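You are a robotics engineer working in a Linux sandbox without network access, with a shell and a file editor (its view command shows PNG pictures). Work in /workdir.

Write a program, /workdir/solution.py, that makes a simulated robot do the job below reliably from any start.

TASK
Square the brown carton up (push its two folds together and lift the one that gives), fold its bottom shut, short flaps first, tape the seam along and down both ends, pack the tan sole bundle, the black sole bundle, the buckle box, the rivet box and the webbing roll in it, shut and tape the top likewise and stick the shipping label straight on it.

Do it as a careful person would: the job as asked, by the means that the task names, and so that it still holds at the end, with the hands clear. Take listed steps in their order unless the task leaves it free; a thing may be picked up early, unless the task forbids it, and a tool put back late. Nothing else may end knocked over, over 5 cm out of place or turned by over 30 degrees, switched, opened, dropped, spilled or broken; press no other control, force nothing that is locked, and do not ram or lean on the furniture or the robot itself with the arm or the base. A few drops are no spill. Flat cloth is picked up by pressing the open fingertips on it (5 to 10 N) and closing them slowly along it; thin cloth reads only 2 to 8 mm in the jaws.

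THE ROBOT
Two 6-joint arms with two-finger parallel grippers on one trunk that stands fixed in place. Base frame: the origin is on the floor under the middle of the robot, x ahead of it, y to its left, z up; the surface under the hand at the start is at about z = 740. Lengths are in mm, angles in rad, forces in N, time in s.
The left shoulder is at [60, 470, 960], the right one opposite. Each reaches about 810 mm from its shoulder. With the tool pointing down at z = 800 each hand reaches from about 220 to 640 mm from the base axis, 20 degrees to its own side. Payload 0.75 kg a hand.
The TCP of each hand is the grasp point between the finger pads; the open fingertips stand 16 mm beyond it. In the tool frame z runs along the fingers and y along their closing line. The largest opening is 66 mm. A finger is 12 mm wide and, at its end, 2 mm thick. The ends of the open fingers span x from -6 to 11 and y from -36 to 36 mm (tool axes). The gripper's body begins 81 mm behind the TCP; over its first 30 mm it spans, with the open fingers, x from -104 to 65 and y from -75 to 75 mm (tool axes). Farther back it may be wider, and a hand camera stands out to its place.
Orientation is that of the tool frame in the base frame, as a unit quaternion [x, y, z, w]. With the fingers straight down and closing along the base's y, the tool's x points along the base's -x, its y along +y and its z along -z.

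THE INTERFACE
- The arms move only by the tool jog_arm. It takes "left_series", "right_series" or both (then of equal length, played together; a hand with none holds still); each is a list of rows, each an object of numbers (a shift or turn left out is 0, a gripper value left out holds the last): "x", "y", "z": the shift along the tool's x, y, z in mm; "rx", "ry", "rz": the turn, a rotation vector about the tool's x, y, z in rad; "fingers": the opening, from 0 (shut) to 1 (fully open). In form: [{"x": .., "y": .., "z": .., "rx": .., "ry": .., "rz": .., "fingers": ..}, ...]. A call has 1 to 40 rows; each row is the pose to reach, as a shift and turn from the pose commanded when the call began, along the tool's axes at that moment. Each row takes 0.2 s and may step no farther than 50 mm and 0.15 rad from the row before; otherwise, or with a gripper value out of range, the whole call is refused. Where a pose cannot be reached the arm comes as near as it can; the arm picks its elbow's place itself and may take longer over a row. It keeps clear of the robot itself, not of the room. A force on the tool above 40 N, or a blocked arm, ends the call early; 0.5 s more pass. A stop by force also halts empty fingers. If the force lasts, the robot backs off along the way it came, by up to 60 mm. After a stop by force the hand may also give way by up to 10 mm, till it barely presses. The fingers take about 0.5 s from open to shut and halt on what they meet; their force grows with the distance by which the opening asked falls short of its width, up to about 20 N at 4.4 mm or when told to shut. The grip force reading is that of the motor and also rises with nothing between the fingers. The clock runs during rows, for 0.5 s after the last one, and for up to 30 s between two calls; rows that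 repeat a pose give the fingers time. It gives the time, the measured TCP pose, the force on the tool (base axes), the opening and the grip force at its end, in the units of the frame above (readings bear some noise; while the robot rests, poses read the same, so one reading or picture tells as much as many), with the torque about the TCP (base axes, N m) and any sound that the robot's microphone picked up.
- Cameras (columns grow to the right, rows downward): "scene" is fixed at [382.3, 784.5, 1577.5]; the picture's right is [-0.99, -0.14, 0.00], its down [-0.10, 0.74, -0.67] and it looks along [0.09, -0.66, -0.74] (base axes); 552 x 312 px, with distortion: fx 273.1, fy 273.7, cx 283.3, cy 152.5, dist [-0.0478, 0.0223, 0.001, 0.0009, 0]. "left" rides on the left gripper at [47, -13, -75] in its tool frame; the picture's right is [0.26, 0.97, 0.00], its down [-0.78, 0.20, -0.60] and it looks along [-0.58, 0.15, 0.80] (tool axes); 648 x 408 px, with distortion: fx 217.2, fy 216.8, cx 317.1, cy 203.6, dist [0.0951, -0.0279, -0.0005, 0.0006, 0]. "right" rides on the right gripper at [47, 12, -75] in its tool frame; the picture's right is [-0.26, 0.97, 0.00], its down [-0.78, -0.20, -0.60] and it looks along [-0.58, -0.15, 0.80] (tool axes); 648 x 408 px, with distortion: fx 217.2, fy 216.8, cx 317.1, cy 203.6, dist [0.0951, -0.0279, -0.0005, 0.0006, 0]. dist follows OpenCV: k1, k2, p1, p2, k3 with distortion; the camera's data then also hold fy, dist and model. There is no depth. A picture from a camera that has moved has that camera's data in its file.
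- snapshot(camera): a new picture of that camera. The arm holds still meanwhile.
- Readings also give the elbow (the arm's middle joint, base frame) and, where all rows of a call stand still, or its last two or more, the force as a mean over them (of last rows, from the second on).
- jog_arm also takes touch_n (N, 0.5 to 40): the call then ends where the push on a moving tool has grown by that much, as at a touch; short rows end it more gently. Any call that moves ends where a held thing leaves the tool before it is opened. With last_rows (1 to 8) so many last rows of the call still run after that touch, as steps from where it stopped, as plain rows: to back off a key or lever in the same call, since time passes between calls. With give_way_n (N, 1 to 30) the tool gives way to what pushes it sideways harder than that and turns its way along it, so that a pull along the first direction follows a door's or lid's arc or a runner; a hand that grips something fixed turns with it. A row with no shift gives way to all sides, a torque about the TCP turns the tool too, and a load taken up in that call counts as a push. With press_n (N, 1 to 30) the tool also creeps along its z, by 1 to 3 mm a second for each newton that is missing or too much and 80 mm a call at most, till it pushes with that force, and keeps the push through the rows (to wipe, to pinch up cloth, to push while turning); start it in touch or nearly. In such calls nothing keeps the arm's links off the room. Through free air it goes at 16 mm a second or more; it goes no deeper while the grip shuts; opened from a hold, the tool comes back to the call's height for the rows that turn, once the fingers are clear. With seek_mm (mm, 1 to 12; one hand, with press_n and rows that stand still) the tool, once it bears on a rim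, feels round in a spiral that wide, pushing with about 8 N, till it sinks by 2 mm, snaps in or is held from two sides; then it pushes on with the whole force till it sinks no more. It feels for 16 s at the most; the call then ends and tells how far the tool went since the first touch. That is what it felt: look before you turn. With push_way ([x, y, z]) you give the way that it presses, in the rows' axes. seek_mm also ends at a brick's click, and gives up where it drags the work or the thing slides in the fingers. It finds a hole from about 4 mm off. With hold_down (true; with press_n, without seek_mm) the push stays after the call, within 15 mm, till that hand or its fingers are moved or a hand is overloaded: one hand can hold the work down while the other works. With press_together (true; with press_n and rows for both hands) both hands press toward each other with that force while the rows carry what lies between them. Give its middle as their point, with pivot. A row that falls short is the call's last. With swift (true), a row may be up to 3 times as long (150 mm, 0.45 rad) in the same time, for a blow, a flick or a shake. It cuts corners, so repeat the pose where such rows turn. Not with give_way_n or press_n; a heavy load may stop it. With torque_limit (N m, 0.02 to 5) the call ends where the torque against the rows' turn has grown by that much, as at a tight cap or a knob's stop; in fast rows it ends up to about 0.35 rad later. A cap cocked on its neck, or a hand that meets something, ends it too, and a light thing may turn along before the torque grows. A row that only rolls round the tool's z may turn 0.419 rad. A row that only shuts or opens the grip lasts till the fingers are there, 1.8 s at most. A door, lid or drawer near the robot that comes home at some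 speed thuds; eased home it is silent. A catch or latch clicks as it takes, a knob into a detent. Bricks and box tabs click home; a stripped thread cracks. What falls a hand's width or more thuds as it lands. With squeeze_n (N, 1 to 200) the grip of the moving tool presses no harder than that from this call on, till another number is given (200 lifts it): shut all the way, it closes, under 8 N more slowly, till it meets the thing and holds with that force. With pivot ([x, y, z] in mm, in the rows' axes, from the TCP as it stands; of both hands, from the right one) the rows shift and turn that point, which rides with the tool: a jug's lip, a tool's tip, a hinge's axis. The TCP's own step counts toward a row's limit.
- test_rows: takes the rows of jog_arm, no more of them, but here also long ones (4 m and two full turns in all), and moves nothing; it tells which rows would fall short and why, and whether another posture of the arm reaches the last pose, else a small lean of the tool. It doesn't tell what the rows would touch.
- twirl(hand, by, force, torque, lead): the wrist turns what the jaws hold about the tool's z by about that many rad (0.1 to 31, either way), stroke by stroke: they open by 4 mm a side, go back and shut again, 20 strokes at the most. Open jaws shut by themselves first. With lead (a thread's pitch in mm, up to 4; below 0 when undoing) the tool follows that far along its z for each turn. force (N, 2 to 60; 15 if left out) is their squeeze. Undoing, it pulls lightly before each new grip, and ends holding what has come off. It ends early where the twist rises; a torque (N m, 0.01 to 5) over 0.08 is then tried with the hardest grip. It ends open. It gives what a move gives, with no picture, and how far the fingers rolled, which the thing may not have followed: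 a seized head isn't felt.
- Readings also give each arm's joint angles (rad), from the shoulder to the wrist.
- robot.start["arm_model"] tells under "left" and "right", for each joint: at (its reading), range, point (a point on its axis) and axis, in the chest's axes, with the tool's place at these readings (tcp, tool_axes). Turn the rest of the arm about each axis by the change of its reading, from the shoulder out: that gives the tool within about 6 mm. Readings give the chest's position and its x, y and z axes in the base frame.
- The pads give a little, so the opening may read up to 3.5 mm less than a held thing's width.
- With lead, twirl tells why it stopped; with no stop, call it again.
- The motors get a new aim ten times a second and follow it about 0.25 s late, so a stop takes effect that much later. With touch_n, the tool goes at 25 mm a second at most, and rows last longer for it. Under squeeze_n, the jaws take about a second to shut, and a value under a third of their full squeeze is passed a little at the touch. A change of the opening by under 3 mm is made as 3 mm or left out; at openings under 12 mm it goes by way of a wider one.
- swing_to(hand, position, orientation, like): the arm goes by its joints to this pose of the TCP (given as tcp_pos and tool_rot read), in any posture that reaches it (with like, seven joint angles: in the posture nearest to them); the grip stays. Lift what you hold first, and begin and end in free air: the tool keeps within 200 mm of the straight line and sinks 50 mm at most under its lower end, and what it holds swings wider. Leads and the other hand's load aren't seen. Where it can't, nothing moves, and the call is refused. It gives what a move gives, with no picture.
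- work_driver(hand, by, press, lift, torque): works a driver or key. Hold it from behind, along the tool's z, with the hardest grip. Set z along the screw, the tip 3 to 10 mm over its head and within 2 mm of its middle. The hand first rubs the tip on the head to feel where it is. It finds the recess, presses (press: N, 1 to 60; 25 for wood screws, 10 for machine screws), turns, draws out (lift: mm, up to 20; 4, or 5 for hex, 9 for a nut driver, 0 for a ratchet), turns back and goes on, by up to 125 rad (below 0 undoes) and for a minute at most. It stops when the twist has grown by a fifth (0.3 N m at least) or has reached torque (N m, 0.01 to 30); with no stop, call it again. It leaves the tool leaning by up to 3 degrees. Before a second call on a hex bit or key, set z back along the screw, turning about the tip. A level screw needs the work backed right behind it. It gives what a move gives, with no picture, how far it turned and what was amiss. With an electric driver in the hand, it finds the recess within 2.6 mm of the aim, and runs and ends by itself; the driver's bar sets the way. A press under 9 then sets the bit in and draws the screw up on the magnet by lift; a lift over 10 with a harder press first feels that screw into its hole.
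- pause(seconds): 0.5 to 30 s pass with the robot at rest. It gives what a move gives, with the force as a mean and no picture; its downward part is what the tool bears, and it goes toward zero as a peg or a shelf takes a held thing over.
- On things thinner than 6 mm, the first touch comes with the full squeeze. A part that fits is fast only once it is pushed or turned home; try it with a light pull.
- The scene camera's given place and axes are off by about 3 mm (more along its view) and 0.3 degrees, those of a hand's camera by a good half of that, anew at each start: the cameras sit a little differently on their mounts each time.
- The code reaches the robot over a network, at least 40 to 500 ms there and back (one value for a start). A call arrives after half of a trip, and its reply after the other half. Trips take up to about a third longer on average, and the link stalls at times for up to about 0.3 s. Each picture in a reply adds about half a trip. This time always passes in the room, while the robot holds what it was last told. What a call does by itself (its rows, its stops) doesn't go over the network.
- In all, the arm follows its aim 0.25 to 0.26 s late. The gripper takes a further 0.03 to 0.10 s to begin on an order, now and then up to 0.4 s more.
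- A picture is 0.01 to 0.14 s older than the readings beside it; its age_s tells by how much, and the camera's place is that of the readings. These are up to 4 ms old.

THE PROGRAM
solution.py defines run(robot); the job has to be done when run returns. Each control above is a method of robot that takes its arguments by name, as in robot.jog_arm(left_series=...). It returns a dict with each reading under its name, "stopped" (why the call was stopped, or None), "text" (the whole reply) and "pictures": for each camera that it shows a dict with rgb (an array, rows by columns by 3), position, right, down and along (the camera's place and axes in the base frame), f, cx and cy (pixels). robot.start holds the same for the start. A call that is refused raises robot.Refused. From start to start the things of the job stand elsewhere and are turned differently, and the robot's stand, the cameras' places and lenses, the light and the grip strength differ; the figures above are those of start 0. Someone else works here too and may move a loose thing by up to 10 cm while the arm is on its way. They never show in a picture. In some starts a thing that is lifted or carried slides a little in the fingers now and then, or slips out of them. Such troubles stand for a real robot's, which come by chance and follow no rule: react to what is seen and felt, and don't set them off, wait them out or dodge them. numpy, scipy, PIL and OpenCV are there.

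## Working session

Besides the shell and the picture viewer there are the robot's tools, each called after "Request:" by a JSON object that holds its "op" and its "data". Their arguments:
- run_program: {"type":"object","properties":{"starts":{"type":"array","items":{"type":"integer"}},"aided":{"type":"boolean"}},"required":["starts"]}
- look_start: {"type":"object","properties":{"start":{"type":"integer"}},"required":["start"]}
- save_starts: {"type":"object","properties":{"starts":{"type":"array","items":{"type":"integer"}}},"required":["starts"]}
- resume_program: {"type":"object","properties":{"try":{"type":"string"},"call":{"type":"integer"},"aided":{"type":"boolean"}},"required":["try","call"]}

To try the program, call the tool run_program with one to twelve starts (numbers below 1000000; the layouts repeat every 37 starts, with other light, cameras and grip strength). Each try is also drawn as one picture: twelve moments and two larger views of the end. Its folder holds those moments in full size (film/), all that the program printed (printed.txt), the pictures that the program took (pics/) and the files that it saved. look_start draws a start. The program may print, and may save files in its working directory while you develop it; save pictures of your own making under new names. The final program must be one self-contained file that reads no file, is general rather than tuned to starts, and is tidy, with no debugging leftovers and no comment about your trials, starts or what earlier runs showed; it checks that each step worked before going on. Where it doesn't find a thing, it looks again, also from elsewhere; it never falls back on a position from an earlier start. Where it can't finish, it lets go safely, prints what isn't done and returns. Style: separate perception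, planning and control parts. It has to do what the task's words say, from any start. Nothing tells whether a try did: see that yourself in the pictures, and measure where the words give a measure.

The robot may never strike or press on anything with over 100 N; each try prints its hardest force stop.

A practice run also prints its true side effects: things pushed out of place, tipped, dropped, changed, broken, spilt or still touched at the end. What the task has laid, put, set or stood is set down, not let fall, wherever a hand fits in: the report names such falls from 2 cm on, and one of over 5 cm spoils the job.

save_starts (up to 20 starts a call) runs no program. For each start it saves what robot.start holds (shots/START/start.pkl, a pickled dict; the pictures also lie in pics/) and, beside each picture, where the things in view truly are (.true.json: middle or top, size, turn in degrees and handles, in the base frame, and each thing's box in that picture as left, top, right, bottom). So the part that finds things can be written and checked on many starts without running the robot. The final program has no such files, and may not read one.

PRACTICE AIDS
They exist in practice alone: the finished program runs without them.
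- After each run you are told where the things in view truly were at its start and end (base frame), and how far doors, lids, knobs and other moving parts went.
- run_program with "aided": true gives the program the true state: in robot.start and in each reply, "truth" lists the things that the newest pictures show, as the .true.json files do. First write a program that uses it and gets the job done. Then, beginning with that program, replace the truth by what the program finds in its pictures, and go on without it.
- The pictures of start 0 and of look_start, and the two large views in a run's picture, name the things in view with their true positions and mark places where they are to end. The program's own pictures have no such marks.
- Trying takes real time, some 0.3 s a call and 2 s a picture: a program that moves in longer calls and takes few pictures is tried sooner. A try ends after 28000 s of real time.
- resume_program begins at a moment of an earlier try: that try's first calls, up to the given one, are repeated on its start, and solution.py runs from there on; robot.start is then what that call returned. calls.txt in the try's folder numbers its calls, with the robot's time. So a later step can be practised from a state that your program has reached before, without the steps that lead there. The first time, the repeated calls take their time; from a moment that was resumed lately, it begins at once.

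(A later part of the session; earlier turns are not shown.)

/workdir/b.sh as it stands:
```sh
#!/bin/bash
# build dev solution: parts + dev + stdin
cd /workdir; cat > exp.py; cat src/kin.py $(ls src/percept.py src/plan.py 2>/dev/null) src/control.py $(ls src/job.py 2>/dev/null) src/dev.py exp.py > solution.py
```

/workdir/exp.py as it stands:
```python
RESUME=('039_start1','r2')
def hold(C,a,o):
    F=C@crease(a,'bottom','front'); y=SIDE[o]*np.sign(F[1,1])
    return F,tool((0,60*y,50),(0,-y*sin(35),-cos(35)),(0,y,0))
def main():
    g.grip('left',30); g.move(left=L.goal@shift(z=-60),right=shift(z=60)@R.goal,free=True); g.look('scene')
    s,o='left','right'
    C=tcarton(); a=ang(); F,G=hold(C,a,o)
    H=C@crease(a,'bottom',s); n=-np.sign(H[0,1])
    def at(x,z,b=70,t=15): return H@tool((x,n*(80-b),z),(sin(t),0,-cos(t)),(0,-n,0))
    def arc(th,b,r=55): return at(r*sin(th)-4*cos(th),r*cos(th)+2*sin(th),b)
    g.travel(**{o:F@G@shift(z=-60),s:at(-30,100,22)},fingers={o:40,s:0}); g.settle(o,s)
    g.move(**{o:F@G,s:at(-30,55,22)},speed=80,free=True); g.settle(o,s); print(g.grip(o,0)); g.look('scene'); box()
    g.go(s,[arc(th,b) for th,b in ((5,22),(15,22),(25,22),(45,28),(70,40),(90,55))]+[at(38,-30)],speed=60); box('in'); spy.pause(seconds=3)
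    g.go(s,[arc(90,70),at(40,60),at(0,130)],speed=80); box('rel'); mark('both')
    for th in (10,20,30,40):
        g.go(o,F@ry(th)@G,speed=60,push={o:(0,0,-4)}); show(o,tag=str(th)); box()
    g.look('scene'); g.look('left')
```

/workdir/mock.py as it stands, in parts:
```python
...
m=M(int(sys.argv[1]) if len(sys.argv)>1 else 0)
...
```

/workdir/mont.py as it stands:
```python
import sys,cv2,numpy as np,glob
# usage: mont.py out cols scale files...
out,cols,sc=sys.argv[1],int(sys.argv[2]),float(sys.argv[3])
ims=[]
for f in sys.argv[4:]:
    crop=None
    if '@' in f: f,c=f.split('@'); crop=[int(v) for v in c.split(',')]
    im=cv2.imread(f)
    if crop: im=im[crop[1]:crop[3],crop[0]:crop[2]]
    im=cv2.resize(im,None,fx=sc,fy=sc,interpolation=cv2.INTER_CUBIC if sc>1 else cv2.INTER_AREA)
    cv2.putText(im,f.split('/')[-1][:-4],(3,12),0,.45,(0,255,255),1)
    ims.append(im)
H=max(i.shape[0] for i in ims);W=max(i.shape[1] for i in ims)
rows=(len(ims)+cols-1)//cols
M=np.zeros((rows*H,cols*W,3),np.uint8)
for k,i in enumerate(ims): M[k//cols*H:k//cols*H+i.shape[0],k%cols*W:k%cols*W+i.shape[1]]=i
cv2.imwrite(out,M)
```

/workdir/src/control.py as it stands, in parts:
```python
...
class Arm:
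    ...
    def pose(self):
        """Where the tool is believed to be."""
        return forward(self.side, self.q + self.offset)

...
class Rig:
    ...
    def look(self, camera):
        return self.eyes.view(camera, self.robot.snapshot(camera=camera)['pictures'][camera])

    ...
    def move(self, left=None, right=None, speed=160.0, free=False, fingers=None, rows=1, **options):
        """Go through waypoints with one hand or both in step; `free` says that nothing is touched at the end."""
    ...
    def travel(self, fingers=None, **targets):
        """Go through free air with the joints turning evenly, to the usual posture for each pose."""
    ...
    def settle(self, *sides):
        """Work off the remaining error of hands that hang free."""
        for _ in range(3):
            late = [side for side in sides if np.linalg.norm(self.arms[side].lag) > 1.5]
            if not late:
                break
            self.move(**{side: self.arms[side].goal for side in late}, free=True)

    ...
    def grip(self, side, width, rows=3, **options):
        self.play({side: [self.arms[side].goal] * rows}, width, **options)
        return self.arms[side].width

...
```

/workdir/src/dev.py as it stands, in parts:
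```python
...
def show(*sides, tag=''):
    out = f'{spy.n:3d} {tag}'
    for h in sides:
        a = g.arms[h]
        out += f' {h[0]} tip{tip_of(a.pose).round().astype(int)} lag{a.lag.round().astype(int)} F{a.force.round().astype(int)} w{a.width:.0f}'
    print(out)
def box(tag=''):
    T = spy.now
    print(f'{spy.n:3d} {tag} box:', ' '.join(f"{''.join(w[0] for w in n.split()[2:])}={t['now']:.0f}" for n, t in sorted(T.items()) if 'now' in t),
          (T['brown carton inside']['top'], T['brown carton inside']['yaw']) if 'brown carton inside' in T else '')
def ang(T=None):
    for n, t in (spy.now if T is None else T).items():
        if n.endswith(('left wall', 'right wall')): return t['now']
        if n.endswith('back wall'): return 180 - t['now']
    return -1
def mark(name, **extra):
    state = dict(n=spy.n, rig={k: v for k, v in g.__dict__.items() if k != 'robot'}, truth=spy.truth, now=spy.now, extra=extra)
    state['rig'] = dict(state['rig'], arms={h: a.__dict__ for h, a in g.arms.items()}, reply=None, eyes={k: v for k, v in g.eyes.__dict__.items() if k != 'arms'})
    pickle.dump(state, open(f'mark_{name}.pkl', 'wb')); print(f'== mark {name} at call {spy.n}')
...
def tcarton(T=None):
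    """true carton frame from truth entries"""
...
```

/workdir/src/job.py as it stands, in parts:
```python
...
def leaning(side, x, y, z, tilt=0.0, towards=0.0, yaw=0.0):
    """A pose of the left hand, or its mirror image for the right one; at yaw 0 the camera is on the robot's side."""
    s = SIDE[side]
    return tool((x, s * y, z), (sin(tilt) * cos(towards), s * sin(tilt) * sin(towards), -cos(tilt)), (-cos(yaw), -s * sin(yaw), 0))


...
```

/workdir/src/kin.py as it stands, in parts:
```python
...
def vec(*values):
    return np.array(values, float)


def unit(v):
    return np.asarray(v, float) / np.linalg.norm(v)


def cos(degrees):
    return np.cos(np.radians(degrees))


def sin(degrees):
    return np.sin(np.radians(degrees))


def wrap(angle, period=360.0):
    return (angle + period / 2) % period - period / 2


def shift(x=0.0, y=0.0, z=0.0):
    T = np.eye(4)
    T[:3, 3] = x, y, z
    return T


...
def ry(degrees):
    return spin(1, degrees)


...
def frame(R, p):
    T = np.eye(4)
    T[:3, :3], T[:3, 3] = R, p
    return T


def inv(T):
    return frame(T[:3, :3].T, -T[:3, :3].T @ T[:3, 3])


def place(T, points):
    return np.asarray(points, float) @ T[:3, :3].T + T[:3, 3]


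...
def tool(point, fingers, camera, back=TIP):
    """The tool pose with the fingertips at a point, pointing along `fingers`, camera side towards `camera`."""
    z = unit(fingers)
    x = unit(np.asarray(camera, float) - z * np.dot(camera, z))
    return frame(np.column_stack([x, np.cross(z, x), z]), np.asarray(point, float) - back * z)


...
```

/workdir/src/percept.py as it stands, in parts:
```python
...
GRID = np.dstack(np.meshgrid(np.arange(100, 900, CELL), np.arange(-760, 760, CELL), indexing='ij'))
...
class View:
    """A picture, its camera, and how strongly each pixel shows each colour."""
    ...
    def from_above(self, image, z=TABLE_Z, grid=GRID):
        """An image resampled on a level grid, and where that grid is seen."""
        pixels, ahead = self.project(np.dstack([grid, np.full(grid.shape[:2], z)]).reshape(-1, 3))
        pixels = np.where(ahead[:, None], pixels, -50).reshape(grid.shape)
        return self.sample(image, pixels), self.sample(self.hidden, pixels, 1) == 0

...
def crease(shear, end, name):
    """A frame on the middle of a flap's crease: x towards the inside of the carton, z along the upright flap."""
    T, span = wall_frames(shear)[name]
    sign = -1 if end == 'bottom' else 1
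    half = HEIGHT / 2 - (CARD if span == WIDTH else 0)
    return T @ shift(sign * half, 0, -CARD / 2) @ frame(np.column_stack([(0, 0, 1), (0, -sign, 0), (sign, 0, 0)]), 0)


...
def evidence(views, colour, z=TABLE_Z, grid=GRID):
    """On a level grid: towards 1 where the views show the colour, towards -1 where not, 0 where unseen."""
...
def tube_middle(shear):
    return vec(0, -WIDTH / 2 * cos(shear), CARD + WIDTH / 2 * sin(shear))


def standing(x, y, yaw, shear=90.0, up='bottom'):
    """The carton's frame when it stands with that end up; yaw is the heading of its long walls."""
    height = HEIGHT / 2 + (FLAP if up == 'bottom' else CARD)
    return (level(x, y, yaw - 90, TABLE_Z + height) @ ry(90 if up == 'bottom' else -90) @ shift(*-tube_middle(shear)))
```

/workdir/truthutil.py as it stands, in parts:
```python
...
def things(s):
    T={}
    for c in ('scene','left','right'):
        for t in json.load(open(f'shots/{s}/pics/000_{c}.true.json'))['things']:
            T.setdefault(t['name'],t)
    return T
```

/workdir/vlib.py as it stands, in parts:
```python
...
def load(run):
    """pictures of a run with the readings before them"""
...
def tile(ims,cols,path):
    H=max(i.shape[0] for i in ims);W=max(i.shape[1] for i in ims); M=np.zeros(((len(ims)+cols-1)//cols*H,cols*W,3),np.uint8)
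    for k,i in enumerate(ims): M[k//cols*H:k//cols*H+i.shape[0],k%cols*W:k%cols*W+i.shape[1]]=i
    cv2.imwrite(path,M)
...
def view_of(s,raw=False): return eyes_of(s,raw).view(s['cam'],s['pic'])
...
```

Request:
{"op": "resume_program", "data": {"try": "runs/039_start1", "call": 132, "aided": true}}

```text
start 1: the program ran to its end; ended at 309 s after 21 calls; force stops 0; side effects: carton front bottom is still touched; picture: runs/041_start1/film.png
truly, at the start (base frame, mm): tan sole bundle middle [405.0, -250.0, 768.0], turned -87.0 degrees; brown carton inside top [395.0, 100.0, 823.0], turned -90.0 degrees; black sole bundle middle [405.0, -340.0, 768.0], turned -87.0 degrees; buckle box middle [560.0, -242.0, 767.0], turned -94.0 degrees; rivet box middle [560.0, -320.0, 765.0], turned -94.0 degrees; webbing roll middle [545.0, -403.0, 761.0], turned -90.0 degrees; shipping label middle [525.0, 460.0, 824.0], turned -90.0 degrees; brown carton right bottom flap middle [353.0, -90.0, 745.0], turned to -0.0 degrees (shut 90.0, open 0.0); brown carton back bottom flap middle [349.0, -60.0, 751.0], turned to 0.0 degrees (shut 90.0, open 0.0); brown carton back wall middle [440.0, -60.0, 751.0], turned to 178.0 degrees (shut 90.0, open 0.0); sample board middle [470.0, -325.0, 744.0], turned -90.0 degrees; brown carton left bottom flap middle [353.0, 130.0, 748.0], turned to 0.0 degrees (shut 90.0, open 0.0); brown carton front bottom flap middle [349.0, 100.0, 742.0], turned to 0.0 degrees (shut 90.0, open 0.0); brown carton back top flap middle [531.0, -60.0, 751.0], turned to 0.0 degrees (shut 90.0, open 0.0); brown carton left wall middle [440.0, 130.0, 748.0], turned to 2.0 degrees (shut 90.0, open 0.0); brown carton left top flap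 middle [527.0, 130.0, 748.0], turned to 0.0 degrees (shut 90.0, open 0.0)
truly, at the end (base frame, mm): brown carton middle [356.0, 13.0, 877.0], turned -92.0 degrees; tan sole bundle middle [405.0, -250.0, 768.0], turned -87.0 degrees; brown carton inside top [440.0, 11.0, 917.0], turned -92.0 degrees; black sole bundle middle [405.0, -340.0, 768.0], turned -87.0 degrees; buckle box middle [560.0, -242.0, 767.0], turned -94.0 degrees; rivet box middle [560.0, -320.0, 765.0], turned -94.0 degrees; webbing roll middle [545.0, -403.0, 761.0], turned -90.0 degrees; shipping label middle [525.0, 460.0, 824.0], turned -90.0 degrees; brown carton front bottom flap middle [367.0, 13.0, 967.0], turned to 7.7 degrees (shut 90.0, open 0.0); brown carton right bottom flap middle [439.0, -62.0, 931.0], turned to 72.5 degrees (shut 90.0, open 0.0); brown carton right wall middle [435.0, -101.0, 872.0], turned to 90.2 degrees (shut 90.0, open 0.0); brown carton left bottom flap middle [444.0, 85.0, 934.0], turned to 68.0 degrees (shut 90.0, open 0.0); brown carton back bottom flap middle [526.0, 9.0, 959.0], turned to -1.3 degrees (shut 90.0, open 0.0); brown carton left wall middle [442.0, 123.0, 872.0], turned to 90.2 degrees (shut 90.0, open 0.0); brown carton back wall middle [520.0, 9.0, 868.0], turned to 89.8 degrees (shut 90.0, open 0.0); brown carton front top flap middle [351.0, 13.0, 786.0], turned to -0.3 degrees (shut 90.0, open 0.0)
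truly, parts that move: brown carton right bottom flap turns from 90 (shut) to 0 (open) degrees: -0 at the start, -0 to 72.5 on the way, 72.5 at the end; brown carton back bottom flap turns from 90 (shut) to 0 (open) degrees: 0 at the start, -1.4 to 0 on the way, -1.3 at the end; brown carton back wall turns from 90 (shut) to 0 (open) degrees: 178 at the start, 87.4 to 178 on the way, 89.8 at the end; brown carton left bottom flap turns from 90 (shut) to 0 (open) degrees: 0 at the start, 0 to 117.8 on the way, 68 at the end; brown carton front bottom flap turns from 90 (shut) to 0 (open) degrees: 0 at the start, -2 to 7.7 on the way, 7.7 at the end; brown carton back top flap turns from 90 (shut) to 0 (open) degrees: 0 at the start, 0 to 14.5 on the way, 14.5 at the end; brown carton left wall turns from 90 (shut) to 0 (open) degrees: 2 at the start, 2 to 92.6 on the way, 90.2 at the end; brown carton left top flap turns from 90 (shut) to 0 (open) degrees: 0 at the start, 0 to 0 on the way, -0 at the end
2.3
144  box: bbf=-1 btf=1 bw=93 fbf=-1 ftf=1 lbf=-0 ltf=-0 lw=87 rbf=72 rtf=0 rw=87 ([410.0, 12.0, 917.0], -91.0)
145 in box: bbf=-1 btf=2 bw=88 fbf=-2 ftf=-0 lbf=117 ltf=-0 lw=92 rbf=72 rtf=0 rw=92 ([423.0, 1.0, 917.0], -94.0)
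147 rel box: bbf=-1 btf=1 bw=89 fbf=-1 ftf=-0 lbf=68 ltf=-0 lw=91 rbf=72 rtf=0 rw=91 ([416.0, 7.0, 917.0], -92.0)
== mark both at call 147
148 10 r tip[335 -49 970] lag[-1 -2 -1] F[-4 -3  2] w3
148  box: bbf=-1 btf=2 bw=90 fbf=7 ftf=-0 lbf=68 ltf=-0 lw=90 rbf=72 rtf=0 rw=90 ([411.0, 10.0, 916.0], -91.0)
149 20 r tip[346 -48 975] lag[ 2 -1  6] F[-3 -2  6] w4
149  box: bbf=-1 btf=4 bw=90 fbf=8 ftf=-0 lbf=68 ltf=-0 lw=90 rbf=72 rtf=0 rw=90 ([422.0, 11.0, 919.0], -92.0)
150 30 r tip[355 -46 976] lag[ 3  1 11] F[-4 -2  9] w10
150  box: bbf=-1 btf=8 bw=90 fbf=8 ftf=-0 lbf=68 ltf=-0 lw=90 rbf=72 rtf=0 rw=90 ([431.0, 11.0, 919.0], -92.0)
151 40 r tip[362 -46 975] lag[ 3  1 15] F[-4 -3 11] w17
151  box: bbf=-1 btf=14 bw=90 fbf=8 ftf=-0 lbf=68 ltf=-0 lw=90 rbf=72 rtf=0 rw=90 ([440.0, 11.0, 917.0], -92.0)
```

```bash
cd /workdir
./b.sh <<'E'
RESUME=('041_start1','both')
def main():
    g.look('scene'); C=tcarton(); a=ang()
    F=C@crease(a,'bottom','front'); G=inv(F)@R.pose
    B=standing(410,65,90,90)
    g.move(right=[shift(z=8)@R.goal,shift(z=8)@B@inv(C)@R.pose,B@inv(C)@R.pose],speed=80); g.look('scene'); box()
    C=tcarton(); a=ang(); F=C@crease(a,'bottom','front'); m=place(C,tube_middle(a)); print(m)
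    def at(z): return tool((m[0]+10,m[1],918+z),(sin(5),0,-cos(5)),(1,0,0))
    g.travel(left=at(60),fingers=56); g.move(left=at(35),free=True); g.settle('left')
    for z in (15,5,-5,-12,-18):
        g.move(left=at(z),speed=40); show('left',tag=str(z)); box()
    g.look('left')
    for th in (10,25,45):
        g.move(right=F@ry(th)@G,speed=60); show('right',tag=str(th)); box()
    g.look('scene')
    g.move(left=[at(40),at(90)],fingers=40,speed=60); box('out')
    g.move(right=F@ry(60)@G,speed=60); box('60'); g.move(right=F@ry(40)@G,speed=60); g.grip('right',20); box('rel')
    g.move(right=R.goal@shift(z=-50),free=True); g.look('scene'); box(); mark('lock')
E
python3 mock.py 1 2>&1| grep -i -E -A3 "trouble|row|error"
```

```text
TROUBLE the left arm cannot reach [425.   7. 994.] [1023] g.travel(left=at(60),fingers=56); g.move(left=at(35),free=True); g.settle('left')
```

```bash
cd /workdir; sed -i 's/at(40),at(90)/at(40),shift(y=40)@at(85)/; s/C=tcarton(); a=ang(); F=C@crease(a,.bottom.,.front.); m=/C=B if MOCK else tcarton(); a=ang(); F=C@crease(a,"bottom","front"); m=/' exp.py; cp exp.py /tmp/e.py; ./b.sh < /tmp/e.py; python3 mock.py 1 2>&1| grep -i -E -A3 "trouble|row|error"
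```

```text
(no output)
```

Request:
{"op": "resume_program", "data": {"try": "runs/041_start1", "call": 147, "aided": true}}

```text
start 1: the program ran to its end; ended at 328 s after 21 calls; force stops 0; side effects: none; picture: runs/042_start1/film.png
truly, at the start (base frame, mm): tan sole bundle middle [405.0, -250.0, 768.0], turned -87.0 degrees; brown carton inside top [395.0, 100.0, 823.0], turned -90.0 degrees; black sole bundle middle [405.0, -340.0, 768.0], turned -87.0 degrees; buckle box middle [560.0, -242.0, 767.0], turned -94.0 degrees; rivet box middle [560.0, -320.0, 765.0], turned -94.0 degrees; webbing roll middle [545.0, -403.0, 761.0], turned -90.0 degrees; shipping label middle [525.0, 460.0, 824.0], turned -90.0 degrees; brown carton right bottom flap middle [353.0, -90.0, 745.0], turned to -0.0 degrees (shut 90.0, open 0.0); brown carton back bottom flap middle [349.0, -60.0, 751.0], turned to 0.0 degrees (shut 90.0, open 0.0); brown carton back wall middle [440.0, -60.0, 751.0], turned to 178.0 degrees (shut 90.0, open 0.0); sample board middle [470.0, -325.0, 744.0], turned -90.0 degrees; brown carton left bottom flap middle [353.0, 130.0, 748.0], turned to 0.0 degrees (shut 90.0, open 0.0); brown carton front bottom flap middle [349.0, 100.0, 742.0], turned to 0.0 degrees (shut 90.0, open 0.0); brown carton back top flap middle [531.0, -60.0, 751.0], turned to 0.0 degrees (shut 90.0, open 0.0); brown carton left wall middle [440.0, 130.0, 748.0], turned to 2.0 degrees (shut 90.0, open 0.0); brown carton left top flap middle [527.0, 130.0, 748.0], turned to 0.0 degrees (shut 90.0, open 0.0)
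truly, at the end (base frame, mm): brown carton middle [336.0, 51.0, 871.0], turned -83.0 degrees; tan sole bundle middle [405.0, -250.0, 768.0], turned -87.0 degrees; brown carton inside top [417.0, 61.0, 916.0], turned -83.0 degrees; black sole bundle middle [405.0, -340.0, 768.0], turned -87.0 degrees; buckle box middle [560.0, -242.0, 767.0], turned -94.0 degrees; rivet box middle [560.0, -320.0, 765.0], turned -94.0 degrees; shipping label middle [525.0, 460.0, 824.0], turned -90.0 degrees; brown carton right bottom flap middle [424.0, -8.0, 920.0], turned to 87.0 degrees (shut 90.0, open 0.0); brown carton left bottom flap middle [409.0, 134.0, 925.0], turned to 80.5 degrees (shut 90.0, open 0.0); brown carton front bottom flap middle [352.0, 53.0, 959.0], turned to 24.7 degrees (shut 90.0, open 0.0); brown carton back bottom flap middle [499.0, 75.0, 963.0], turned to -1.3 degrees (shut 90.0, open 0.0); brown carton right wall middle [430.0, -48.0, 871.0], turned to 91.5 degrees (shut 90.0, open 0.0); brown carton left wall middle [403.0, 174.0, 871.0], turned to 91.5 degrees (shut 90.0, open 0.0); brown carton back wall middle [498.0, 75.0, 871.0], turned to 88.5 degrees (shut 90.0, open 0.0); brown carton right top flap middle [430.0, -48.0, 784.0], turned to 0.0 degrees (shut 90.0, open 0.0); brown carton front top flap middle [336.0, 51.0, 780.0], turned to 0.1 degrees (shut 90.0, open 0.0)
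truly, parts that move: brown carton right bottom flap turns from 90 (shut) to 0 (open) degrees: -0 at the start, -0 to 106.2 on the way, 87 at the end; brown carton back bottom flap turns from 90 (shut) to 0 (open) degrees: 0 at the start, -1.4 to 0 on the way, -1.3 at the end; brown carton back wall turns from 90 (shut) to 0 (open) degrees: 178 at the start, 87.4 to 178 on the way, 88.5 at the end; brown carton left bottom flap turns from 90 (shut) to 0 (open) degrees: 0 at the start, 0 to 117.8 on the way, 80.5 at the end; brown carton front bottom flap turns from 90 (shut) to 0 (open) degrees: 0 at the start, -2 to 54.6 on the way, 24.7 at the end; brown carton back top flap turns from 90 (shut) to 0 (open) degrees: 0 at the start, -0.6 to 1.4 on the way, 0.3 at the end; brown carton left wall turns from 90 (shut) to 0 (open) degrees: 2 at the start, 2 to 92.6 on the way, 91.5 at the end; brown carton left top flap turns from 90 (shut) to 0 (open) degrees: 0 at the start, 0 to 0 on the way, -0 at the end
150  box: bbf=-1 btf=1 bw=93 fbf=-0 ftf=-0 lbf=68 lw=87 rbf=72 rtf=0 rw=87 ([407.0, 65.0, 916.0], -90.0)
[407.1  61.5 871.4]
153 15 l tip[419  62 934] lag[2 0 1] F[ 1 -1  2] w56
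153  box: bbf=-1 btf=1 bw=93 fbf=-0 ftf=-0 lbf=68 lw=87 rbf=72 rtf=0 rw=87 ([407.0, 65.0, 916.0], -90.0)
154 5 l tip[419  62 927] lag[2 0 4] F[ 0 -2  8] w53
154  box: bbf=-1 btf=1 bw=92 fbf=-0 ftf=-0 lbf=72 lw=88 rbf=75 rtf=0 rw=88 ([407.0, 65.0, 916.0], -90.0)
155 -5 l tip[419  61 922] lag[2 0 9] F[-1  0 10] w50
155  box: bbf=-1 btf=1 bw=92 fbf=-0 ftf=-0 lbf=76 lw=88 rbf=79 rtf=0 rw=88 ([407.0, 65.0, 916.0], -90.0)
156 -12 l tip[419  61 916] lag[ 2 -1 10] F[ 1 -1 10] w47
156  box: bbf=-1 btf=1 bw=92 fbf=-0 ftf=-0 lbf=80 lw=88 rbf=83 rtf=0 rw=88 ([408.0, 65.0, 916.0], -90.0)
157 -18 l tip[419  61 911] lag[ 2 -1 11] F[-1  0  9] w46
157  box: bbf=-1 btf=1 bw=92 fbf=-0 ftf=-1 lbf=84 lw=88 rbf=87 rtf=0 rw=88 ([408.0, 65.0, 916.0], -90.0)
159 10 r tip[334   3 971] lag[ 0 -1  1] F[-4 -4  0] w3
159  box: bbf=-1 btf=1 bw=92 fbf=7 ftf=-1 lbf=86 lw=88 rbf=88 rtf=0 rw=88 ([408.0, 64.0, 916.0], -89.0)
160 25 r tip[344   6 971] lag[-2  1  5] F[-6 -5  0] w4
160  box: bbf=-1 btf=1 bw=92 fbf=14 ftf=-0 lbf=89 lw=88 rbf=91 rtf=0 rw=88 ([411.0, 68.0, 917.0], -88.0)
161 45 r tip[363   3 969] lag[ 4 -1 13] F[-7 -6  4] w4
161  box: bbf=-1 btf=0 bw=91 fbf=35 ftf=-0 lbf=106 lw=89 rbf=106 rtf=0 rw=89 ([412.0, 70.0, 927.0], -87.0)
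163 out box: bbf=-1 btf=-0 bw=88 fbf=39 ftf=-0 lbf=83 ltf=-0 lw=92 rbf=89 rtf=0 rw=92 ([410.0, 66.0, 920.0], -89.0)
164 60 box: bbf=-1 btf=-1 bw=88 fbf=55 ftf=-0 lbf=86 ltf=-0 lw=92 rbf=89 rtf=0 rw=92 ([406.0, 66.0, 918.0], -89.0)
166 rel box: bbf=-1 btf=0 bw=88 fbf=29 ftf=0 lbf=81 ltf=-0 lw=92 rbf=88 rtf=0 rw=92 ([407.0, 67.0, 916.0], -88.0)
168  box: bbf=-1 bw=88 fbf=25 ftf=0 lbf=80 lw=92 rbf=87 rtf=0 rw=92 ([417.0, 61.0, 916.0], -83.0)
== mark lock at call 168
```

```bash
cd /workdir
./b.sh <<'E'
RESUME=('042_start1','lock')
def main():
    g.travel(right=leaning('right',350,250,1050),left=leaning('left',400,300,1000),fingers=66)
    def see(target,frm,up):
        # camera at frm looking at target
        z=unit(vec(*target)-vec(*frm)); x=unit(np.cross(z,up)); Cam=frame(np.column_stack([x,np.cross(z,x),z]),frm)
        M=frame(np.column_stack([(0.26,0.97,0),(-0.78,0.20,-0.60),(-0.58,0.15,0.80)]),(47,-13,-75)); u,_,vt=np.linalg.svd(M[:3,:3]); M[:3,:3]=u@vt
        g.travel(left=Cam@inv(M)); g.look('left'); show('left')
    see((470,310,780),(470,310,960),(-1,0,0))
    see((570,310,780),(570,310,905),(-1,0,0))
    see((560,310,780),(520,400,900),(0,0,1))
    see((560,310,780),(530,235,900),(0,0,1))
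    print([t for n,t in spy.truth.items() if 'gun' in n or 'tape' in n])
E
python3 mock.py 1 2>&1| grep -i -E -A3 "trouble|row|error"
```

```text
TROUBLE the left arm cannot reach [564. 311. 816.] [1024] see((570,310,780),(570,310,905),(-1,0,0))
```

```bash
cd /workdir; sed -i 's/(470,310,960),(-1,0,0)/(470,310,960),(1,0,0)/; s/(570,310,905),(-1,0,0)/(570,310,925),(1,0,0)/; s/(520,400,900),(0,0,1)/(520,420,930),(0,0,1)/; s/(530,235,900),(0,0,1)/(545,225,920),(1,0,0)/' exp.py; cp exp.py /tmp/e.py; ./b.sh < /tmp/e.py; python3 mock.py 1 2>&1| cut -c1-200
```

```text
171  l tip[485 309 858] lag[0 0 0] F[0 0 0] w66
173  l tip[585 309 823] lag[0 0 0] F[0 0 0] w66
176  l tip[545 349 859] lag[0 0 0] F[0 0 0] w66
179  l tip[570 277 834] lag[0 0 0] F[0 0 0] w66
[{'name': 'red tape gun', 'centre': [453.0, 311.0, 778.0], 'size': [307.0, 125.0, 58.0], 'yaw': 0.0, 'tilt': 0, 'foot_top_z': [749.0, 807.0], 'handles': [[360.0, 293.0, 778.0]]}, {'name': 'tape and la
```

Request:
{"op": "resume_program", "data": {"try": "runs/042_start1", "call": 168, "aided": true}}

```text
start 1: the program ran to its end; ended at 353 s after 6 calls; force stops 1, the hardest at 47 N; side effects: carton label feed is still touched; picture: runs/043_start1/film.png
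truly, at the start (base frame, mm): tan sole bundle middle [405.0, -250.0, 768.0], turned -87.0 degrees; brown carton inside top [395.0, 100.0, 823.0], turned -90.0 degrees; black sole bundle middle [405.0, -340.0, 768.0], turned -87.0 degrees; buckle box middle [560.0, -242.0, 767.0], turned -94.0 degrees; rivet box middle [560.0, -320.0, 765.0], turned -94.0 degrees; webbing roll middle [545.0, -403.0, 761.0], turned -90.0 degrees; shipping label middle [525.0, 460.0, 824.0], turned -90.0 degrees; brown carton right bottom flap middle [353.0, -90.0, 745.0], turned to -0.0 degrees (shut 90.0, open 0.0); brown carton back bottom flap middle [349.0, -60.0, 751.0], turned to 0.0 degrees (shut 90.0, open 0.0); brown carton back wall middle [440.0, -60.0, 751.0], turned to 178.0 degrees (shut 90.0, open 0.0); sample board middle [470.0, -325.0, 744.0], turned -90.0 degrees; brown carton left bottom flap middle [353.0, 130.0, 748.0], turned to 0.0 degrees (shut 90.0, open 0.0); brown carton front bottom flap middle [349.0, 100.0, 742.0], turned to 0.0 degrees (shut 90.0, open 0.0); brown carton back top flap middle [531.0, -60.0, 751.0], turned to 0.0 degrees (shut 90.0, open 0.0); brown carton left wall middle [440.0, 130.0, 748.0], turned to 2.0 degrees (shut 90.0, open 0.0); brown carton left top flap middle [527.0, 130.0, 748.0], turned to 0.0 degrees (shut 90.0, open 0.0)
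truly, at the end (base frame, mm): brown carton middle [336.0, 51.0, 871.0], turned -83.0 degrees; tan sole bundle middle [405.0, -250.0, 768.0], turned -87.0 degrees; brown carton inside top [417.0, 61.0, 916.0], turned -83.0 degrees; black sole bundle middle [405.0, -340.0, 768.0], turned -87.0 degrees; buckle box middle [560.0, -242.0, 767.0], turned -94.0 degrees; rivet box middle [560.0, -320.0, 765.0], turned -94.0 degrees; webbing roll middle [545.0, -403.0, 761.0], turned -90.0 degrees; shipping label middle [524.0, 461.0, 824.0], turned -91.0 degrees; red tape gun middle [472.0, 246.0, 778.0], turned -12.0 degrees; tape and label board middle [460.0, 385.0, 744.0], turned -90.0 degrees; label feeder middle [550.0, 461.0, 786.0], turned -91.0 degrees; brown carton left top flap middle [403.0, 174.0, 784.0], turned to -0.0 degrees (shut 90.0, open 0.0); brown carton left wall middle [403.0, 174.0, 871.0], turned to 91.5 degrees (shut 90.0, open 0.0); brown carton left bottom flap middle [409.0, 134.0, 925.0], turned to 80.5 degrees (shut 90.0, open 0.0); brown carton back top flap middle [497.0, 75.0, 780.0], turned to 0.3 degrees (shut 90.0, open 0.0); brown carton back wall middle [498.0, 75.0, 871.0], turned to 88.5 degrees (shut 90.0, open 0.0)
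truly, parts that move: brown carton right bottom flap turns from 90 (shut) to 0 (open) degrees: -0 at the start, -0 to 106.2 on the way, 87 at the end; brown carton back bottom flap turns from 90 (shut) to 0 (open) degrees: 0 at the start, -1.3 to 0 on the way, -1.3 at the end; brown carton back wall turns from 90 (shut) to 0 (open) degrees: 178 at the start, 87.7 to 178 on the way, 88.5 at the end; brown carton left bottom flap turns from 90 (shut) to 0 (open) degrees: 0 at the start, 0 to 106.1 on the way, 80.5 at the end; brown carton front bottom flap turns from 90 (shut) to 0 (open) degrees: 0 at the start, -1 to 54.6 on the way, 24.7 at the end; brown carton back top flap turns from 90 (shut) to 0 (open) degrees: 0 at the start, 0 to 0.3 on the way, 0.3 at the end; brown carton left wall turns from 90 (shut) to 0 (open) degrees: 2 at the start, 2 to 92.3 on the way, 91.5 at the end; brown carton left top flap turns from 90 (shut) to 0 (open) degrees: 0 at the start, 0 to 0 on the way, -0 at the end
171  l tip[486 311 858] lag[0 1 0] F[1 0 1] w66
173  l tip[586 311 826] lag[0 1 3] F[-4  2  1] w66
   !!174 stops so far: 1, the hardest at 47 N / stopped in row 33 (left hand): the force on the tool passed its limit at 47 N (the readings are from after the stop); the commanded pose is now the measured one
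TROUBLE a hand was stopped on its way: stopped in row 33 (left hand): the force on the tool passed its limit at 47 N (the readings are from after the stop); the commanded pose is now the measured one [1025] see((560,310,780),(520,420,930),(0,0,1))
```

```bash
cd /workdir; python3 mont.py v/a.png 1 1.6 runs/043_start1/p171_left.png runs/043_start1/p173_left.png
```

```text
(no output)
```

View /workdir/v/a.png

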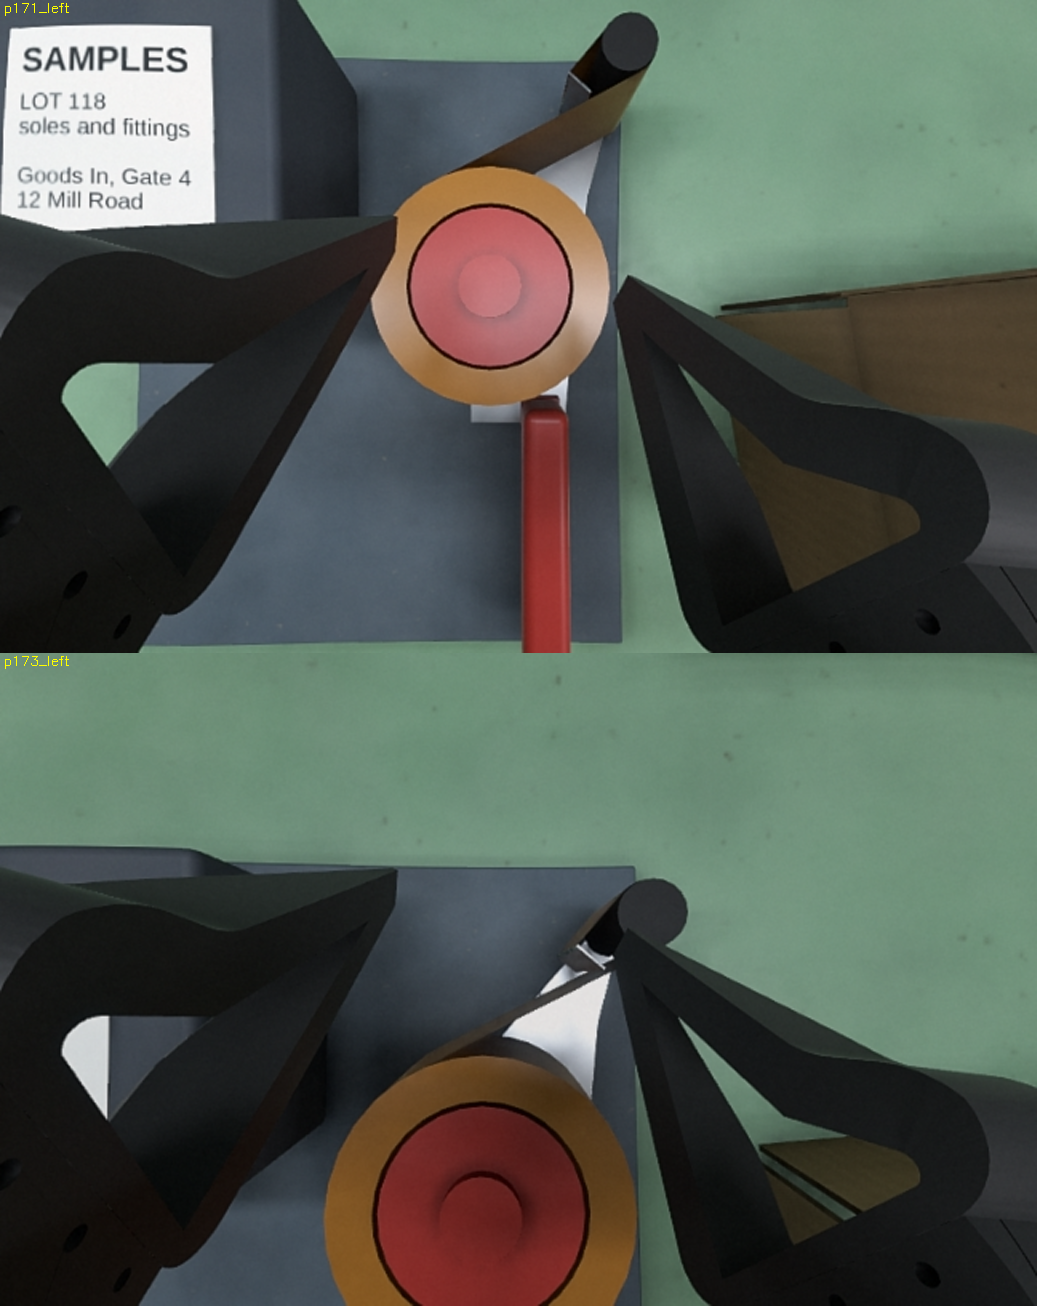

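```bash
cd /workdir; cat vlib.py | head -50
```

```text
import pickle,numpy as np,cv2,sys,glob
for f in ('kin','percept'): exec(compile(open(f'/workdir/src/{f}.py').read(),f'/workdir/src/{f}.py','exec'))
np.set_printoptions(precision=1,suppress=True,linewidth=200)
def load(run):
    """pictures of a run with the readings before them"""
    log=pickle.load(open(f'/workdir/runs/{run}/log.pkl','rb')); out=[]; last=None; truth={}
    for e in log:
        r=e['reply']; truth=dict(truth,**{t['name']:t for t in r.get('truth',[])})
        if 'left_joint angles' in r: last=r
        for c,p in r['cams'].items():
            p=dict(p,rgb=cv2.imread(f'/workdir/runs/{run}/p{e["n"]:03d}_{c}.png')[:,:,::-1])
            out.append(dict(n=e['n'],cam=c,pic=p,reading=last,truth=truth,arms=e['arms'],eyes=e.get('eyes'),q={h:np.delete(last[h+'_joint angles'],2) for h in SIDE},w={h:last[h+'_grip_width'] for h in SIDE}))
    return out
def mkview(s):
    v=View(s['pic'])
    for h in SIDE:
        T=forward(h,s['q'][h])
        if h==s['cam']: v.hide(finger_solids(T,s['w'][h]))
        else: v.hide(hand_solids(T,s['w'][h])+limb_solids(h,s['q'][h]))
    return v
def draw(v,parts,scale=1,wire=False):
    im=np.clip(v.rgb,0,255).astype(np.uint8)[:,:,::-1].copy(); im[v.hidden>0]=im[v.hidden>0]//2+np.uint8([40,0,0])
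    im=cv2.resize(im,None,fx=scale,fy=scale,interpolation=cv2.INTER_CUBIC)
    for c,solids in parts:
        if wire:
            pairs=np.array([(8*k+a,8*k+b) for k in range(len(solids)) for a,b in CUBE_EDGES]); share=np.tile(np.linspace(0,1,25),len(pairs)); pairs=np.repeat(pairs,25,0)
        else: pairs,share,normal=v.outline(solids)
        if not len(pairs): continue
        px,ok=v.project(along_edges(np.concatenate(solids),pairs,share))
        for u in px[ok]: cv2.circle(im,tuple(np.round((u+.5)*scale-.5).astype(int).tolist()),0 if wire else 1,(255,0,255),-1)
    return im
def tile(ims,cols,path):
    H=max(i.shape[0] for i in ims);W=max(i.shape[1] for i in ims); M=np.zeros(((len(ims)+cols-1)//cols*H,cols*W,3),np.uint8)
    for k,i in enumerate(ims): M[k//cols*H:k//cols*H+i.shape[0],k%cols*W:k%cols*W+i.shape[1]]=i
    cv2.imwrite(path,M)
exec(compile(open('/workdir/src/control.py').read(),'/workdir/src/control.py','exec'))
def eyes_of(s,raw=False):
    arms={h:Arm(h,s['reading']) for h in SIDE}; e=Eyes(arms)
    if s['arms'] and not raw:
        for h in SIDE: arms[h].__dict__.update(s['arms'][h]); arms[h].read(s['reading'])
        e.__dict__.update(s['eyes'])
    return e
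def view_of(s,raw=False): return eyes_of(s,raw).view(s['cam'],s['pic'])
def grey(a): return cv2.cvtColor(np.clip(128+127*a,0,255).astype(np.uint8),cv2.COLOR_GRAY2BGR)
```

```bash
cd /workdir; cat >> vlib.py <<'E'
def ortho(v,z,x0,x1,y0,y1,px=3,step=20):
    """top view at height z: up=+x, left=+y, with grid labels"""
    X,Y=np.meshgrid(np.arange(x1,x0,-1/px),np.arange(y1,y0,-1/px),indexing='ij')
    im=np.clip(v.from_above(v.rgb,z,np.dstack([X,Y]))[0],0,255).astype(np.uint8)[:,:,::-1].copy()
    for x in range(int(np.ceil(x0/step)*step),int(x1),step):
        r=int((x1-x)*px); cv2.putText(im,str(x),(0,r+4),0,.35,(0,255,255),1)
        for y in range(int(np.ceil(y0/step)*step),int(y1),step): cv2.circle(im,(int((y1-y)*px),r),1,(0,255,255),-1)
    for y in range(int(np.ceil(y0/step)*step),int(y1),step): cv2.putText(im,str(y),(int((y1-y)*px)-10,10),0,.35,(0,255,255),1)
    return im
E
python3 - <<'E'
from vlib import *
S=load('043_start1'); V={s['n']:view_of(s) for s in S if s['cam']=='left' and s['n']>170}
for v in V.values(): v.rgb=255*(v.rgb/255).clip(0)**.7; print(v.pose[:3,3])
tile([ortho(V[171],805,380,620,240,390,3),ortho(V[173],805,380,620,240,390,3),ortho(V[173],751,380,620,240,390,3)],3,'v/a.png')
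E
```

```text
[470.  312.2 960.6]
[570.3 311.6 927.8]
```

View /workdir/v/a.png

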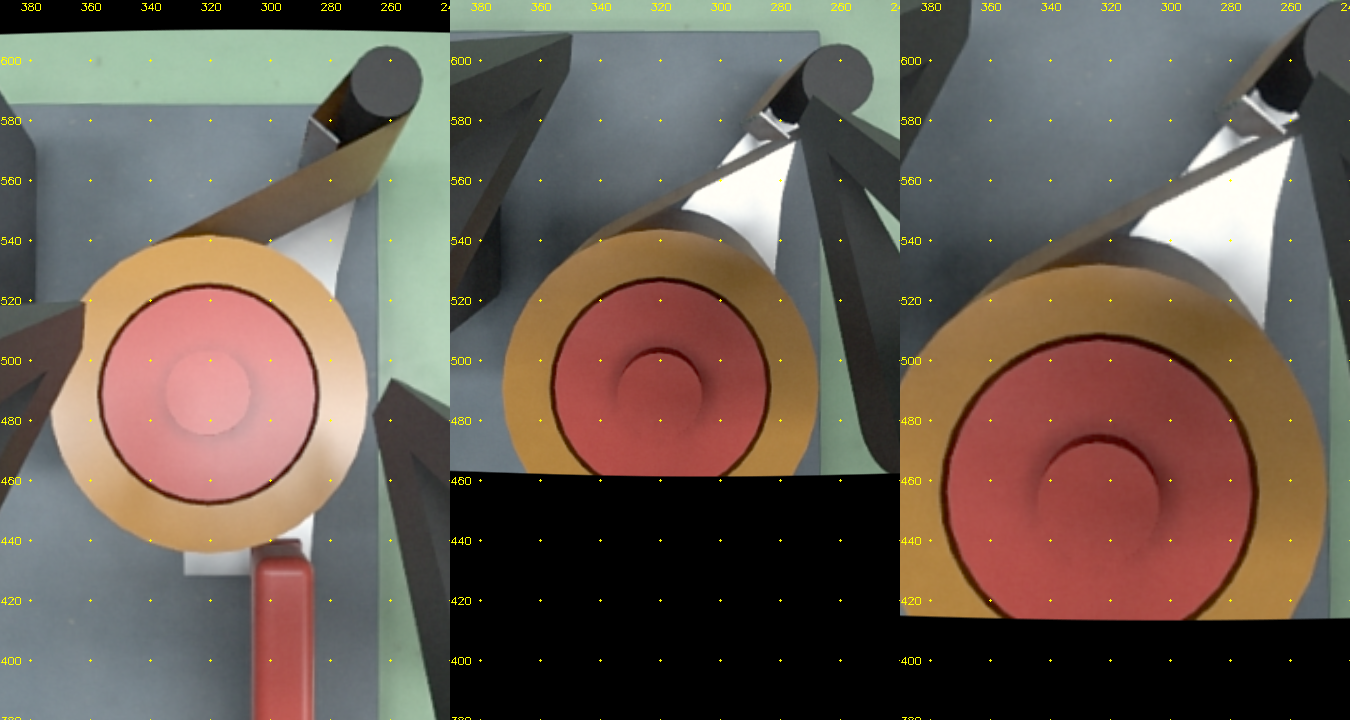

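```bash
cd /workdir; cat truthutil.py; python3 - <<'E'
from vlib import *
import truthutil
for s in range(37):
    T=truthutil.things(s); st=pickle.load(open(f'shots/{s}/start.pkl','rb'))
    v=View(st['pictures']['scene']); t=evidence([v],'table')
    rise=np.convolve(t[:,np.abs(GRID[0,:,1])<550].mean(axis=1),vec(1,1,1,-1,-1,-1),'same'); edge=GRID[5+rise[5:60].argmax(),0,0]
    def f(n): 
        t=T.get(n); return '      --      ' if t is None else f"{t['centre'][0]:4.0f},{t['centre'][1]:4.0f},{wrap(t['yaw']+(0 if 'gun' in n else 90),180):4.0f}"
    print(f'{s:2d} e{edge:.0f} sb',f('sample board'),'tb',f('tape and label board'),'gun',f('red tape gun'),'lab',f('shipping label'))
E
```

```text
import json,glob,pickle
def things(s):
    T={}
    for c in ('scene','left','right'):
        for t in json.load(open(f'shots/{s}/pics/000_{c}.true.json'))['things']:
            T.setdefault(t['name'],t)
    return T
 0 e245 sb       --       tb       --       gun  455, 356,  -2 lab  532, 503,  -2
 1 e265 sb  470,-325,   0 tb       --       gun       --       lab  525, 460,   0
 2 e240 sb  469,-318,   2 tb       --       gun  438, 310,  -4 lab  519, 455,  -4
 3 e250 sb       --       tb       --       gun       --       lab  525, 410,   0
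 4 e300 sb  524,-302,   2 tb       --       gun  494, 308,  -2 lab  571, 454,  -2
 5 e245 sb  479,-373, -13 tb       --       gun       --       lab  525, 410,   0
 6 e190 sb  453,-313,  -4 tb       --       gun       --       lab  494, 457,  -2
 7 e255 sb       --       tb       --       gun  454, 360,   0 lab  525, 510,   0
 8 e305 sb       --       tb       --       gun  507, 312,  -1 lab  582, 460,  -1
 9 e260 sb       --       tb  460, 435,   0 gun  454, 360,   0 lab  525, 510,   0
10 e245 sb       --       tb       --       gun       --       lab  516, 463,   3
11 e190 sb  446,-312,  -4 tb       --       gun       --       lab  490, 457,  -1
12 e205 sb  458,-388,  21 tb       --       gun       --       lab  493, 410,   2
13 e255 sb  468,-360,   8 tb       --       gun  455, 262,  -2 lab  532, 409,  -2
14 e245 sb       --       tb       --       gun  473, 408,  -2 lab  550, 555,  -2
15 e200 sb  429,-315,   9 tb       --       gun       --       lab  495, 457,   0
16 e290 sb       --       tb       --       gun  504, 360,   0 lab  575, 510,   0
17 e290 sb       --       tb       --       gun  493, 257,   1 lab  561, 408,   1
18 e340 sb       --       tb       --       gun  553, 361,   0 lab  625, 510,   0
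19 e195 sb  415,-399,   4 tb       --       gun  411, 206,  -1 lab  485, 354,  -1
20 e200 sb       --       tb       --       gun  427, 262,  -2 lab  503, 410,  -2
21 e255 sb  500,-303,   9 tb       --       gun       --       lab  526, 506,   1
22 e295 sb  463,-383,  83 tb       --       gun       --       lab  575, 410,   0
23 e250 sb  470,-274,   0 tb       --       gun  454, 360,   0 lab  525, 510,   0
24 e295 sb  544,-371,   4 tb       --       gun  504, 260,   0 lab  575, 410,   0
25 e250 sb  463,-314,   4 tb       --       gun       --       lab  521, 457,  -1
26 e295 sb       --       tb       --       gun  504, 310,   0 lab  575, 460,   0
27 e295 sb  533,-327,  -8 tb       --       gun       --       lab  595, 449,  -6
28 e245 sb       --       tb  457, 431,   4 gun  455, 356,   4 lab  517, 510,   4
29 e235 sb  485,-292,   1 tb       --       gun       --       lab  525, 460,   0
30 e245 sb  464,-415,  -4 tb       --       gun  454, 210,   0 lab  525, 360,   0
31 e190 sb       --       tb       --       gun  419, 209,   2 lab  486, 360,   2
32 e245 sb  470,-425,   0 tb       --       gun  454, 210,   0 lab  525, 360,   0
33 e250 sb       --       tb       --       gun  490, 360,   5 lab  549, 515,   5
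34 e190 sb  451,-354,   0 tb       --       gun  417, 257,  -2 lab  493, 405,  -2
35 e240 sb  472,-401,   2 tb       --       gun       --       lab  525, 360,   0
36 e240 sb       --       tb       --       gun  457, 312,  -5 lab  541, 454,  -5
```

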